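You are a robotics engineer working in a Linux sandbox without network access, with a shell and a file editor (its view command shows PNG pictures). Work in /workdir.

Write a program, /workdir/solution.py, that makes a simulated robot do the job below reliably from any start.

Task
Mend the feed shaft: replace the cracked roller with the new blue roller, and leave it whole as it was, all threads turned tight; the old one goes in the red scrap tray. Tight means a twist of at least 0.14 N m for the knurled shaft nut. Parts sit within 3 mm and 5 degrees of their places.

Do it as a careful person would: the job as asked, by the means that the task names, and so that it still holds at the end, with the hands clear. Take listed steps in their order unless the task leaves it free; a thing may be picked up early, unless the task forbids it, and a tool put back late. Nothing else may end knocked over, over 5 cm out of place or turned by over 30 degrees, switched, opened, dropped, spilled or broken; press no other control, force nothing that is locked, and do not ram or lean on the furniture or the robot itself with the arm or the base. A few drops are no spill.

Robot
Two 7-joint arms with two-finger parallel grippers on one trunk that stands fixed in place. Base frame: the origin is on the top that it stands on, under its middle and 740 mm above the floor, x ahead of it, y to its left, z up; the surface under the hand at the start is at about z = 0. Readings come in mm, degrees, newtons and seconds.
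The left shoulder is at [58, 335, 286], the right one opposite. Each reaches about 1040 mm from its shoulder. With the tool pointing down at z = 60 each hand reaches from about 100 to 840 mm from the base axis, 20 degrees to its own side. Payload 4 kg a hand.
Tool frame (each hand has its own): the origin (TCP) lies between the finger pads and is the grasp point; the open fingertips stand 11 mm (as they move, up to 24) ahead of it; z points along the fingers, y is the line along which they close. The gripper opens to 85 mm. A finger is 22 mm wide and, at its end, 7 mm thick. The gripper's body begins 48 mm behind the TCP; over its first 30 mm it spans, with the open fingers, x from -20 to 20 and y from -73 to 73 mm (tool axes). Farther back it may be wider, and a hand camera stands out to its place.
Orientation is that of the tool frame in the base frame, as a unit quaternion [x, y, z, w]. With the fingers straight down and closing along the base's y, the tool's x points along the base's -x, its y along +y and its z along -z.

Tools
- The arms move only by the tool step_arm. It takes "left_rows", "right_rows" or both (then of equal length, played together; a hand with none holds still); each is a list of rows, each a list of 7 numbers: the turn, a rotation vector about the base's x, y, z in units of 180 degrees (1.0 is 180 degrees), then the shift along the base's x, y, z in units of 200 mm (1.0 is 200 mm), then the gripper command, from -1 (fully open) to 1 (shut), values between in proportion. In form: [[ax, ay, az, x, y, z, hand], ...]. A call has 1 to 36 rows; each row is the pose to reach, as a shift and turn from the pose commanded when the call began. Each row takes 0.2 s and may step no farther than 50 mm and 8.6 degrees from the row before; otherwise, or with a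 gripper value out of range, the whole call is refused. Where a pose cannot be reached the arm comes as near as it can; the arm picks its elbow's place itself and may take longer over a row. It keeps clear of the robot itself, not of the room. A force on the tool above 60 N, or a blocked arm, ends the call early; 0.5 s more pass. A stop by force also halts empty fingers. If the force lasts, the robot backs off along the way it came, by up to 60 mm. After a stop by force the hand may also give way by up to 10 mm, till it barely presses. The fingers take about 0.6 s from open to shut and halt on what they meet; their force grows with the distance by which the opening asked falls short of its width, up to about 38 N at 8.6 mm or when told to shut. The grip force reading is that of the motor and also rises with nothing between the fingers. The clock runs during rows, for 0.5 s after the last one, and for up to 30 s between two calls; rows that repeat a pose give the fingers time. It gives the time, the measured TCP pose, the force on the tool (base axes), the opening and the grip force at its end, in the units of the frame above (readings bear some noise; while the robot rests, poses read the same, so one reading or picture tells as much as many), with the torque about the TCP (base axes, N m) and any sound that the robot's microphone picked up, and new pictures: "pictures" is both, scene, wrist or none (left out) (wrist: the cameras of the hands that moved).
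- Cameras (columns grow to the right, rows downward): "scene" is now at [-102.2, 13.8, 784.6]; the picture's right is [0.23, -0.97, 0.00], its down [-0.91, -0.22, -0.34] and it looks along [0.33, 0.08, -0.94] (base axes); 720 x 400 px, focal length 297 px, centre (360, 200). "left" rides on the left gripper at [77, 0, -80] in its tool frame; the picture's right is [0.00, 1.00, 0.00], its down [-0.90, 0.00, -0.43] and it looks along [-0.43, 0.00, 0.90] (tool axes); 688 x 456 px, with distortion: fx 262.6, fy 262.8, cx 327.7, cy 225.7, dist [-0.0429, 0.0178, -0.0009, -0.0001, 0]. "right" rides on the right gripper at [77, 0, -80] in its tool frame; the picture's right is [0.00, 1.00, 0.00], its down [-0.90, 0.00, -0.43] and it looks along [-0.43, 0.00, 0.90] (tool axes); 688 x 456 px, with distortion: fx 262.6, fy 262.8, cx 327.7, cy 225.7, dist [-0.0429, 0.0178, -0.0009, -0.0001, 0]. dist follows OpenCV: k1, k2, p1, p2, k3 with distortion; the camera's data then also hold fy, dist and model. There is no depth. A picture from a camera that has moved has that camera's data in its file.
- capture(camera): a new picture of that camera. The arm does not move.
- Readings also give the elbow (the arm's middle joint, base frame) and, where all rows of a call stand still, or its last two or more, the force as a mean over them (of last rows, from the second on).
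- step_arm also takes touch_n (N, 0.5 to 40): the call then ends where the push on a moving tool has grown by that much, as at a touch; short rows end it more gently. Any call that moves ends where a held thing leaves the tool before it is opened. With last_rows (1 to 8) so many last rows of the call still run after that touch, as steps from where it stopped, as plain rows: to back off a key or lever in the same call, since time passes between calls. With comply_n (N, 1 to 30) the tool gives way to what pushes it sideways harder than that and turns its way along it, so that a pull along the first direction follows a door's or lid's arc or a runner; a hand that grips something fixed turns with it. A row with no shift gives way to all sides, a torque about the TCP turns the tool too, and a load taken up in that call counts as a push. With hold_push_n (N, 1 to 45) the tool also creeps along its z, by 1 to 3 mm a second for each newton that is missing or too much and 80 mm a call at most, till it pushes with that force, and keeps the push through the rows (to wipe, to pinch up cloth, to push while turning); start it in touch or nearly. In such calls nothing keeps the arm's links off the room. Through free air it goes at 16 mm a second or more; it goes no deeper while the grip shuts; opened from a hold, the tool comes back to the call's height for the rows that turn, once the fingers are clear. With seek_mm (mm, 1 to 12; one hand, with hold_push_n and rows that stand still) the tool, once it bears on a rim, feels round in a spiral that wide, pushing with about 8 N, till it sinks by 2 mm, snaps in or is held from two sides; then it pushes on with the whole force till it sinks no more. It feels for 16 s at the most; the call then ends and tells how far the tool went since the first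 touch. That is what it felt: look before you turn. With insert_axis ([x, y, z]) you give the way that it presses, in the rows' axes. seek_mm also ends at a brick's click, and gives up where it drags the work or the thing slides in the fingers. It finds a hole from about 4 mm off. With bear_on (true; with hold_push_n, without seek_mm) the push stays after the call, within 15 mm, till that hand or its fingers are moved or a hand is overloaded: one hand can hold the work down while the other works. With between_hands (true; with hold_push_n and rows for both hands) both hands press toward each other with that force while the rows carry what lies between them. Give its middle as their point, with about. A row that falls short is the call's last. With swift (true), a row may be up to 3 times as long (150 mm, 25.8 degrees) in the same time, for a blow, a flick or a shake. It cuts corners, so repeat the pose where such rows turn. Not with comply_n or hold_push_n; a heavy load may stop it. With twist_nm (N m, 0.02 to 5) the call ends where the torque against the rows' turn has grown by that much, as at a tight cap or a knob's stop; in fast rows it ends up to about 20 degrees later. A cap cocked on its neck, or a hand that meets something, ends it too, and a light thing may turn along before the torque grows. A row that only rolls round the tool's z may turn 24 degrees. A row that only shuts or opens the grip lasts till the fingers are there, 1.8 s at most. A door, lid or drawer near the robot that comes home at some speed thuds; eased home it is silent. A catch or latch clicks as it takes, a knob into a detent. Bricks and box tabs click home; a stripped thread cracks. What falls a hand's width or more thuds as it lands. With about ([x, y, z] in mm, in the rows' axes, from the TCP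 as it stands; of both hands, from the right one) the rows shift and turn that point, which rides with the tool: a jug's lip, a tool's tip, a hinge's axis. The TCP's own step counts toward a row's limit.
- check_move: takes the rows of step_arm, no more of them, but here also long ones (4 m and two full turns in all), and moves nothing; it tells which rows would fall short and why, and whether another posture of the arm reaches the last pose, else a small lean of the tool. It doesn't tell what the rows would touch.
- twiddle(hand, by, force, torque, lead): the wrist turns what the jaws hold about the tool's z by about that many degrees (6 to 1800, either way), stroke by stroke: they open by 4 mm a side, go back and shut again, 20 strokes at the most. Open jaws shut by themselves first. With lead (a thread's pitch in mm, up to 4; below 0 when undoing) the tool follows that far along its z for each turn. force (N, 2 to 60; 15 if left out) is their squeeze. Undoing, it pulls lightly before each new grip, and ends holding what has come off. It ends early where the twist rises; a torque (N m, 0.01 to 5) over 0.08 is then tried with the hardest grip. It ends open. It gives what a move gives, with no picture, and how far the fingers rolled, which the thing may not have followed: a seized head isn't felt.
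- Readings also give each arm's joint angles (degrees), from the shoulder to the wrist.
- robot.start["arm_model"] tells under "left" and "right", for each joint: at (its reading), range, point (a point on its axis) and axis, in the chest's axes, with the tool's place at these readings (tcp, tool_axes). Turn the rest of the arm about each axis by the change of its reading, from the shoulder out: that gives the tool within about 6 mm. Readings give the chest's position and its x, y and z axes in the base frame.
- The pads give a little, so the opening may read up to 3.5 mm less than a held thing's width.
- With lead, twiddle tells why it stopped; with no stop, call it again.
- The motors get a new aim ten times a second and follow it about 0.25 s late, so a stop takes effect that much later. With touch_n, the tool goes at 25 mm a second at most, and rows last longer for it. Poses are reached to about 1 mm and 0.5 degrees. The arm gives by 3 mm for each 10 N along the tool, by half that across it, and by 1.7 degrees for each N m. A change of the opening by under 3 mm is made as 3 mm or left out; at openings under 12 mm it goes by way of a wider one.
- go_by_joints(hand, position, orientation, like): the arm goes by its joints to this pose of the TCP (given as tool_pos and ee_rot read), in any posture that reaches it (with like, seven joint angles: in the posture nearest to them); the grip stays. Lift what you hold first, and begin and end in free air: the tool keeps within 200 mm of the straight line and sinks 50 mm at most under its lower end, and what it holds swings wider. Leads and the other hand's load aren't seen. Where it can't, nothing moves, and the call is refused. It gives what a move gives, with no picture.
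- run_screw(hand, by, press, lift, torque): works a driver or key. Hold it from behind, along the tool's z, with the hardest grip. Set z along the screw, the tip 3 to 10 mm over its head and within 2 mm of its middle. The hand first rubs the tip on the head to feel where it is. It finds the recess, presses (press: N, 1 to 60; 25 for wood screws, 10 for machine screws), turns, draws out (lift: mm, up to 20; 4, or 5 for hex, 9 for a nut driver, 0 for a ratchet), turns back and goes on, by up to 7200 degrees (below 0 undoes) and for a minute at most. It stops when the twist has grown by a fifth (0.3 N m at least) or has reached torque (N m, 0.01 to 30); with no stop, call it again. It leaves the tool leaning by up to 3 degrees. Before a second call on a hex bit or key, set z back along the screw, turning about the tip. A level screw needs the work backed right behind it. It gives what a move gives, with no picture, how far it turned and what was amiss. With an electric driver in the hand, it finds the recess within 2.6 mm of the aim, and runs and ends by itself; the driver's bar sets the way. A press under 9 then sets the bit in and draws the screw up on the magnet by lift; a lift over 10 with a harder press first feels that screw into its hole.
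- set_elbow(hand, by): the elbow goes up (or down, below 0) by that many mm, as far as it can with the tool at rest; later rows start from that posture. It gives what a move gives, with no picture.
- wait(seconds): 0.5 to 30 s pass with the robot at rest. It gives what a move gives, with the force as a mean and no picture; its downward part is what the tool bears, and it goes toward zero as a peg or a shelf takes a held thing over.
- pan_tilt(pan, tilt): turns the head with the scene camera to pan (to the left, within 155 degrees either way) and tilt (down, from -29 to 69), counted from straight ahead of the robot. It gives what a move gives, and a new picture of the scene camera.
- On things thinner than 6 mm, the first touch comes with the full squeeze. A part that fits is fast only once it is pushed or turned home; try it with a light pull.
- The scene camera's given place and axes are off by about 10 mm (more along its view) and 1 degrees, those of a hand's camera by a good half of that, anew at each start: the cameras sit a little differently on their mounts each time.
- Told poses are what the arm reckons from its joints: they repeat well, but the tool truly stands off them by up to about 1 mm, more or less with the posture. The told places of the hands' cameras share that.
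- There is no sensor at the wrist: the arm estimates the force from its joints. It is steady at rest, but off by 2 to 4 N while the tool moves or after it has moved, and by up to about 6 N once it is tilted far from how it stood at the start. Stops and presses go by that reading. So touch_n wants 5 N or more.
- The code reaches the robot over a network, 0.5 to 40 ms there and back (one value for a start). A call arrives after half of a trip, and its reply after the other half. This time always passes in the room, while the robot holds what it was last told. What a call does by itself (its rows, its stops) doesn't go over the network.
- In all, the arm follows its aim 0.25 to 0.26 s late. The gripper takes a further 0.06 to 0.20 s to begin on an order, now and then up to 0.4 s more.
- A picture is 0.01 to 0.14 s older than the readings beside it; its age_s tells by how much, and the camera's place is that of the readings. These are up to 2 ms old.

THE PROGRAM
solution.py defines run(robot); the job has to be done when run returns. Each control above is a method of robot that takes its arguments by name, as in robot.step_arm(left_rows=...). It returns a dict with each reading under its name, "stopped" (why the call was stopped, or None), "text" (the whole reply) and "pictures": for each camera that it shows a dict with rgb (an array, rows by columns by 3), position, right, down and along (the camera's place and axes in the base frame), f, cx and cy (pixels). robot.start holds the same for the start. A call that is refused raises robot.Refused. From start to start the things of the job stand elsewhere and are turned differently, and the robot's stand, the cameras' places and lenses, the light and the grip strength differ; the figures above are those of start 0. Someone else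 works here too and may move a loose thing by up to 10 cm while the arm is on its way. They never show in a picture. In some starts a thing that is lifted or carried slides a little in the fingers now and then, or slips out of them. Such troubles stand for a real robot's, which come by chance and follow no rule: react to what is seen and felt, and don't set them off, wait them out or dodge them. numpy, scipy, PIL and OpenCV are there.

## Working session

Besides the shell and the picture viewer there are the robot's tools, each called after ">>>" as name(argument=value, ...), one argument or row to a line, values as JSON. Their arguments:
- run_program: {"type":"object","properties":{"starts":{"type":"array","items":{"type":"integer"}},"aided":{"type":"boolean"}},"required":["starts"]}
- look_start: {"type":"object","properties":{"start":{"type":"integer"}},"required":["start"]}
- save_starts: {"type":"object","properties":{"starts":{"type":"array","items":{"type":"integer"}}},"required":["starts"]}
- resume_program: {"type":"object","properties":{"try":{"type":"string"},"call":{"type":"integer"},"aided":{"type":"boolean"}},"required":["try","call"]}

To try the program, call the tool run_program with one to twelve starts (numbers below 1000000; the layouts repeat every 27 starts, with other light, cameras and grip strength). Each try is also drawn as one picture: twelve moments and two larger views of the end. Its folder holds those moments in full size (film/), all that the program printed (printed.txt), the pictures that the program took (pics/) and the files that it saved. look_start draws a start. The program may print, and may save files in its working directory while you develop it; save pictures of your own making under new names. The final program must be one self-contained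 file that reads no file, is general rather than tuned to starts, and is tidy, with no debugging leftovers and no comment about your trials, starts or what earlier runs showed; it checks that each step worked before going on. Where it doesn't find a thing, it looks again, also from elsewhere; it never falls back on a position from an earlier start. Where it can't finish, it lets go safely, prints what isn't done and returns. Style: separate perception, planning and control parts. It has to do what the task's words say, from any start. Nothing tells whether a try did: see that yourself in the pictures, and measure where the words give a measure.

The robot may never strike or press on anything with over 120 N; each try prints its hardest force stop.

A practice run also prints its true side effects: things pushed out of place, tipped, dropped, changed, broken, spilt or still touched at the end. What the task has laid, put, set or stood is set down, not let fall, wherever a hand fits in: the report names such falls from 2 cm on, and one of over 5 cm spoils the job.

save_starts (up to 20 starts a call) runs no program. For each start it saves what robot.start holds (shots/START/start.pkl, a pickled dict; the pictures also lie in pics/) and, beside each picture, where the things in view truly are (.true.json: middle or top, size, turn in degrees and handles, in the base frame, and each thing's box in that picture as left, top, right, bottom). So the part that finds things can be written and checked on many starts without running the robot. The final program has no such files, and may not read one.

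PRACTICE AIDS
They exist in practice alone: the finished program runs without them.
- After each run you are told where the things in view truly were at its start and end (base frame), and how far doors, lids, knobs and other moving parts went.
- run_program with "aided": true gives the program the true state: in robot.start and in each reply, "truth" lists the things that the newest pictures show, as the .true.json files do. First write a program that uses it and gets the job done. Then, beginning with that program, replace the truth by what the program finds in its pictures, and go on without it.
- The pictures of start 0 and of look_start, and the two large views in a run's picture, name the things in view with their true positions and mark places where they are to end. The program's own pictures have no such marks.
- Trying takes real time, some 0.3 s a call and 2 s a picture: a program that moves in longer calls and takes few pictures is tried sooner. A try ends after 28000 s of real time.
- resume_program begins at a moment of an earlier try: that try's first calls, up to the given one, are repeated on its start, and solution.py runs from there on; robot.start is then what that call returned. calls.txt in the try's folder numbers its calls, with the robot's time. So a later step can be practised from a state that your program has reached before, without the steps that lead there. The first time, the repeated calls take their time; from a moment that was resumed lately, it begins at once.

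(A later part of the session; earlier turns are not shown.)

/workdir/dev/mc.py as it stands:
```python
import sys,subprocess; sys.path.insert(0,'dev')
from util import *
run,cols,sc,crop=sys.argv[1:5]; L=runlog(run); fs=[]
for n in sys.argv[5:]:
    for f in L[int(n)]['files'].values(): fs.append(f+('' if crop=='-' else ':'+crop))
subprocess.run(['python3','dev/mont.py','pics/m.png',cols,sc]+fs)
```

View /workdir/pics/m.png

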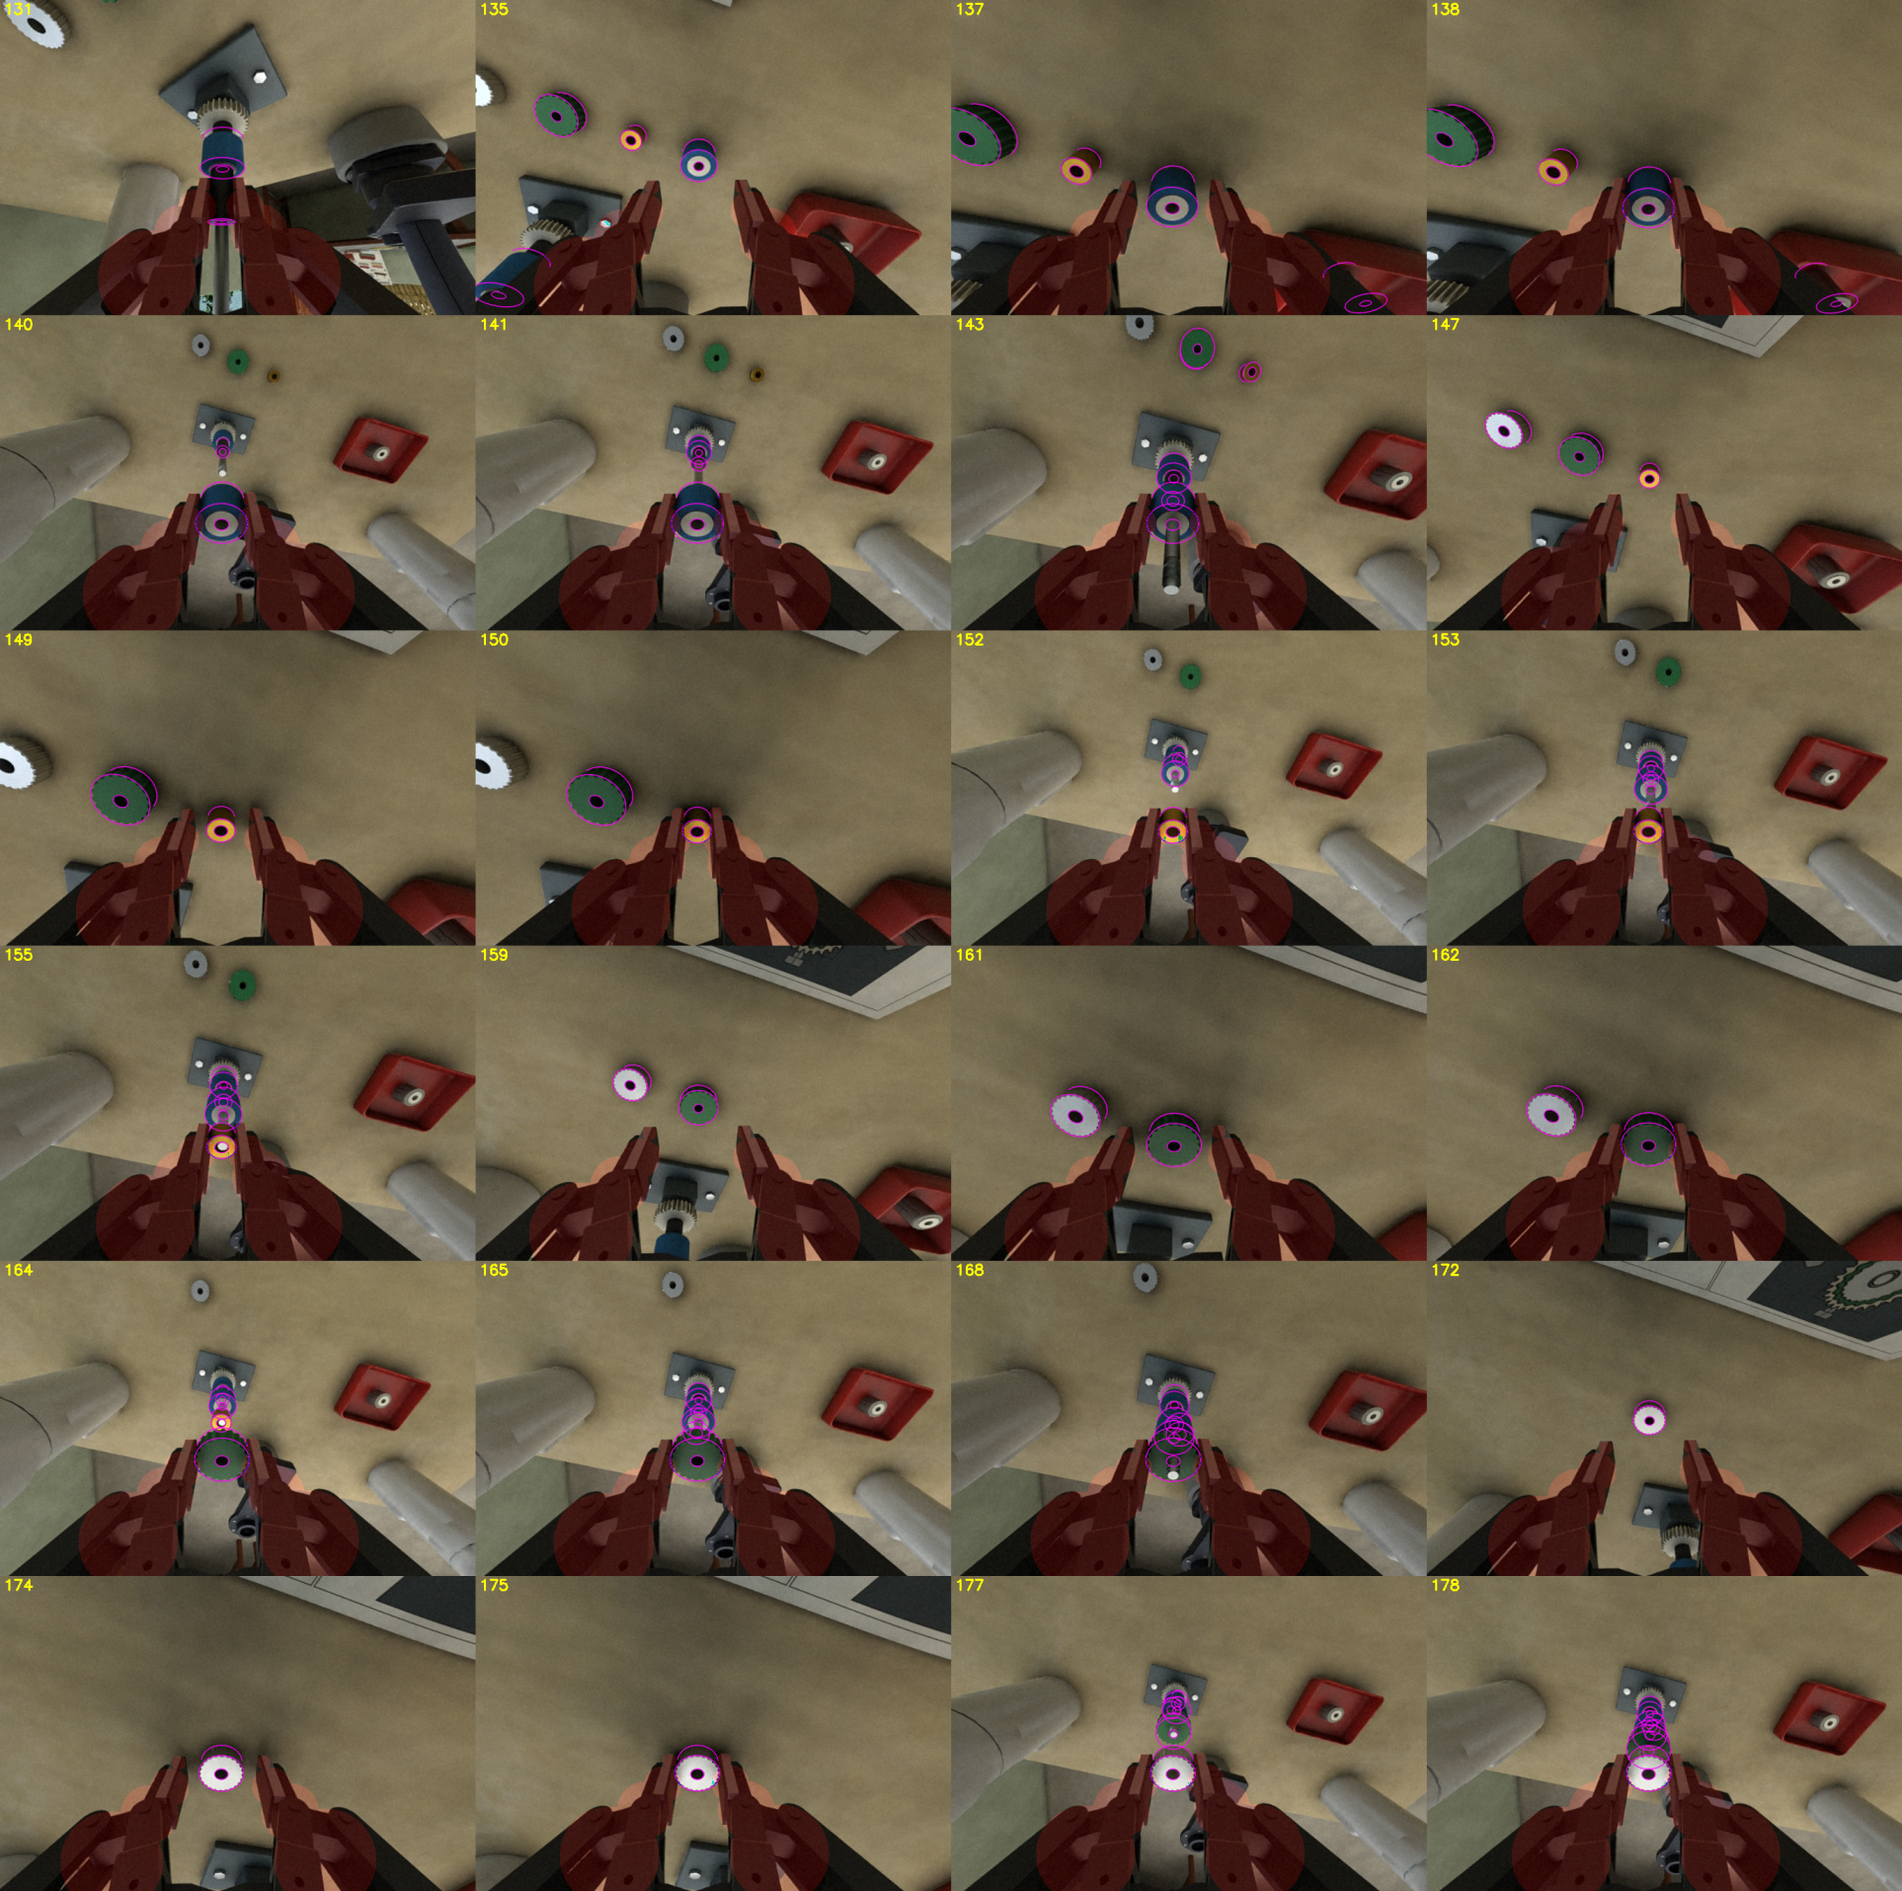

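```bash
cd /workdir && python3 dev/mc.py runs/006_start0 4 1.6 200,100,480,380 83 95 97 98 100 102 104 105 2>&1 | tail -2; cat dev/mont.py
```

```text
import sys,cv2,numpy as np
out=sys.argv[1]; cols=int(sys.argv[2]); sc=float(sys.argv[3]); fs=sys.argv[4:]
ims=[]
for f in fs:
    crop=None
    if ':' in f: f,c=f.split(':'); crop=list(map(int,c.split(',')))
    im=cv2.imread(f)
    if crop: im=im[crop[1]:crop[3],crop[0]:crop[2]]
    im=cv2.resize(im,None,fx=sc,fy=sc,interpolation=cv2.INTER_CUBIC if sc>1 else cv2.INTER_AREA)
    cv2.putText(im,f.split('/')[-1][:-4],(3,14),0,0.45,(0,255,255),1)
    ims.append(im)
h=max(i.shape[0] for i in ims); w=max(i.shape[1] for i in ims)
ims=[cv2.copyMakeBorder(i,0,h-i.shape[0],0,w-i.shape[1],0) for i in ims]
while len(ims)%cols: ims.append(np.zeros_like(ims[0]))
cv2.imwrite(out,np.vstack([np.hstack(ims[i:i+cols]) for i in range(0,len(ims),cols)]))
```

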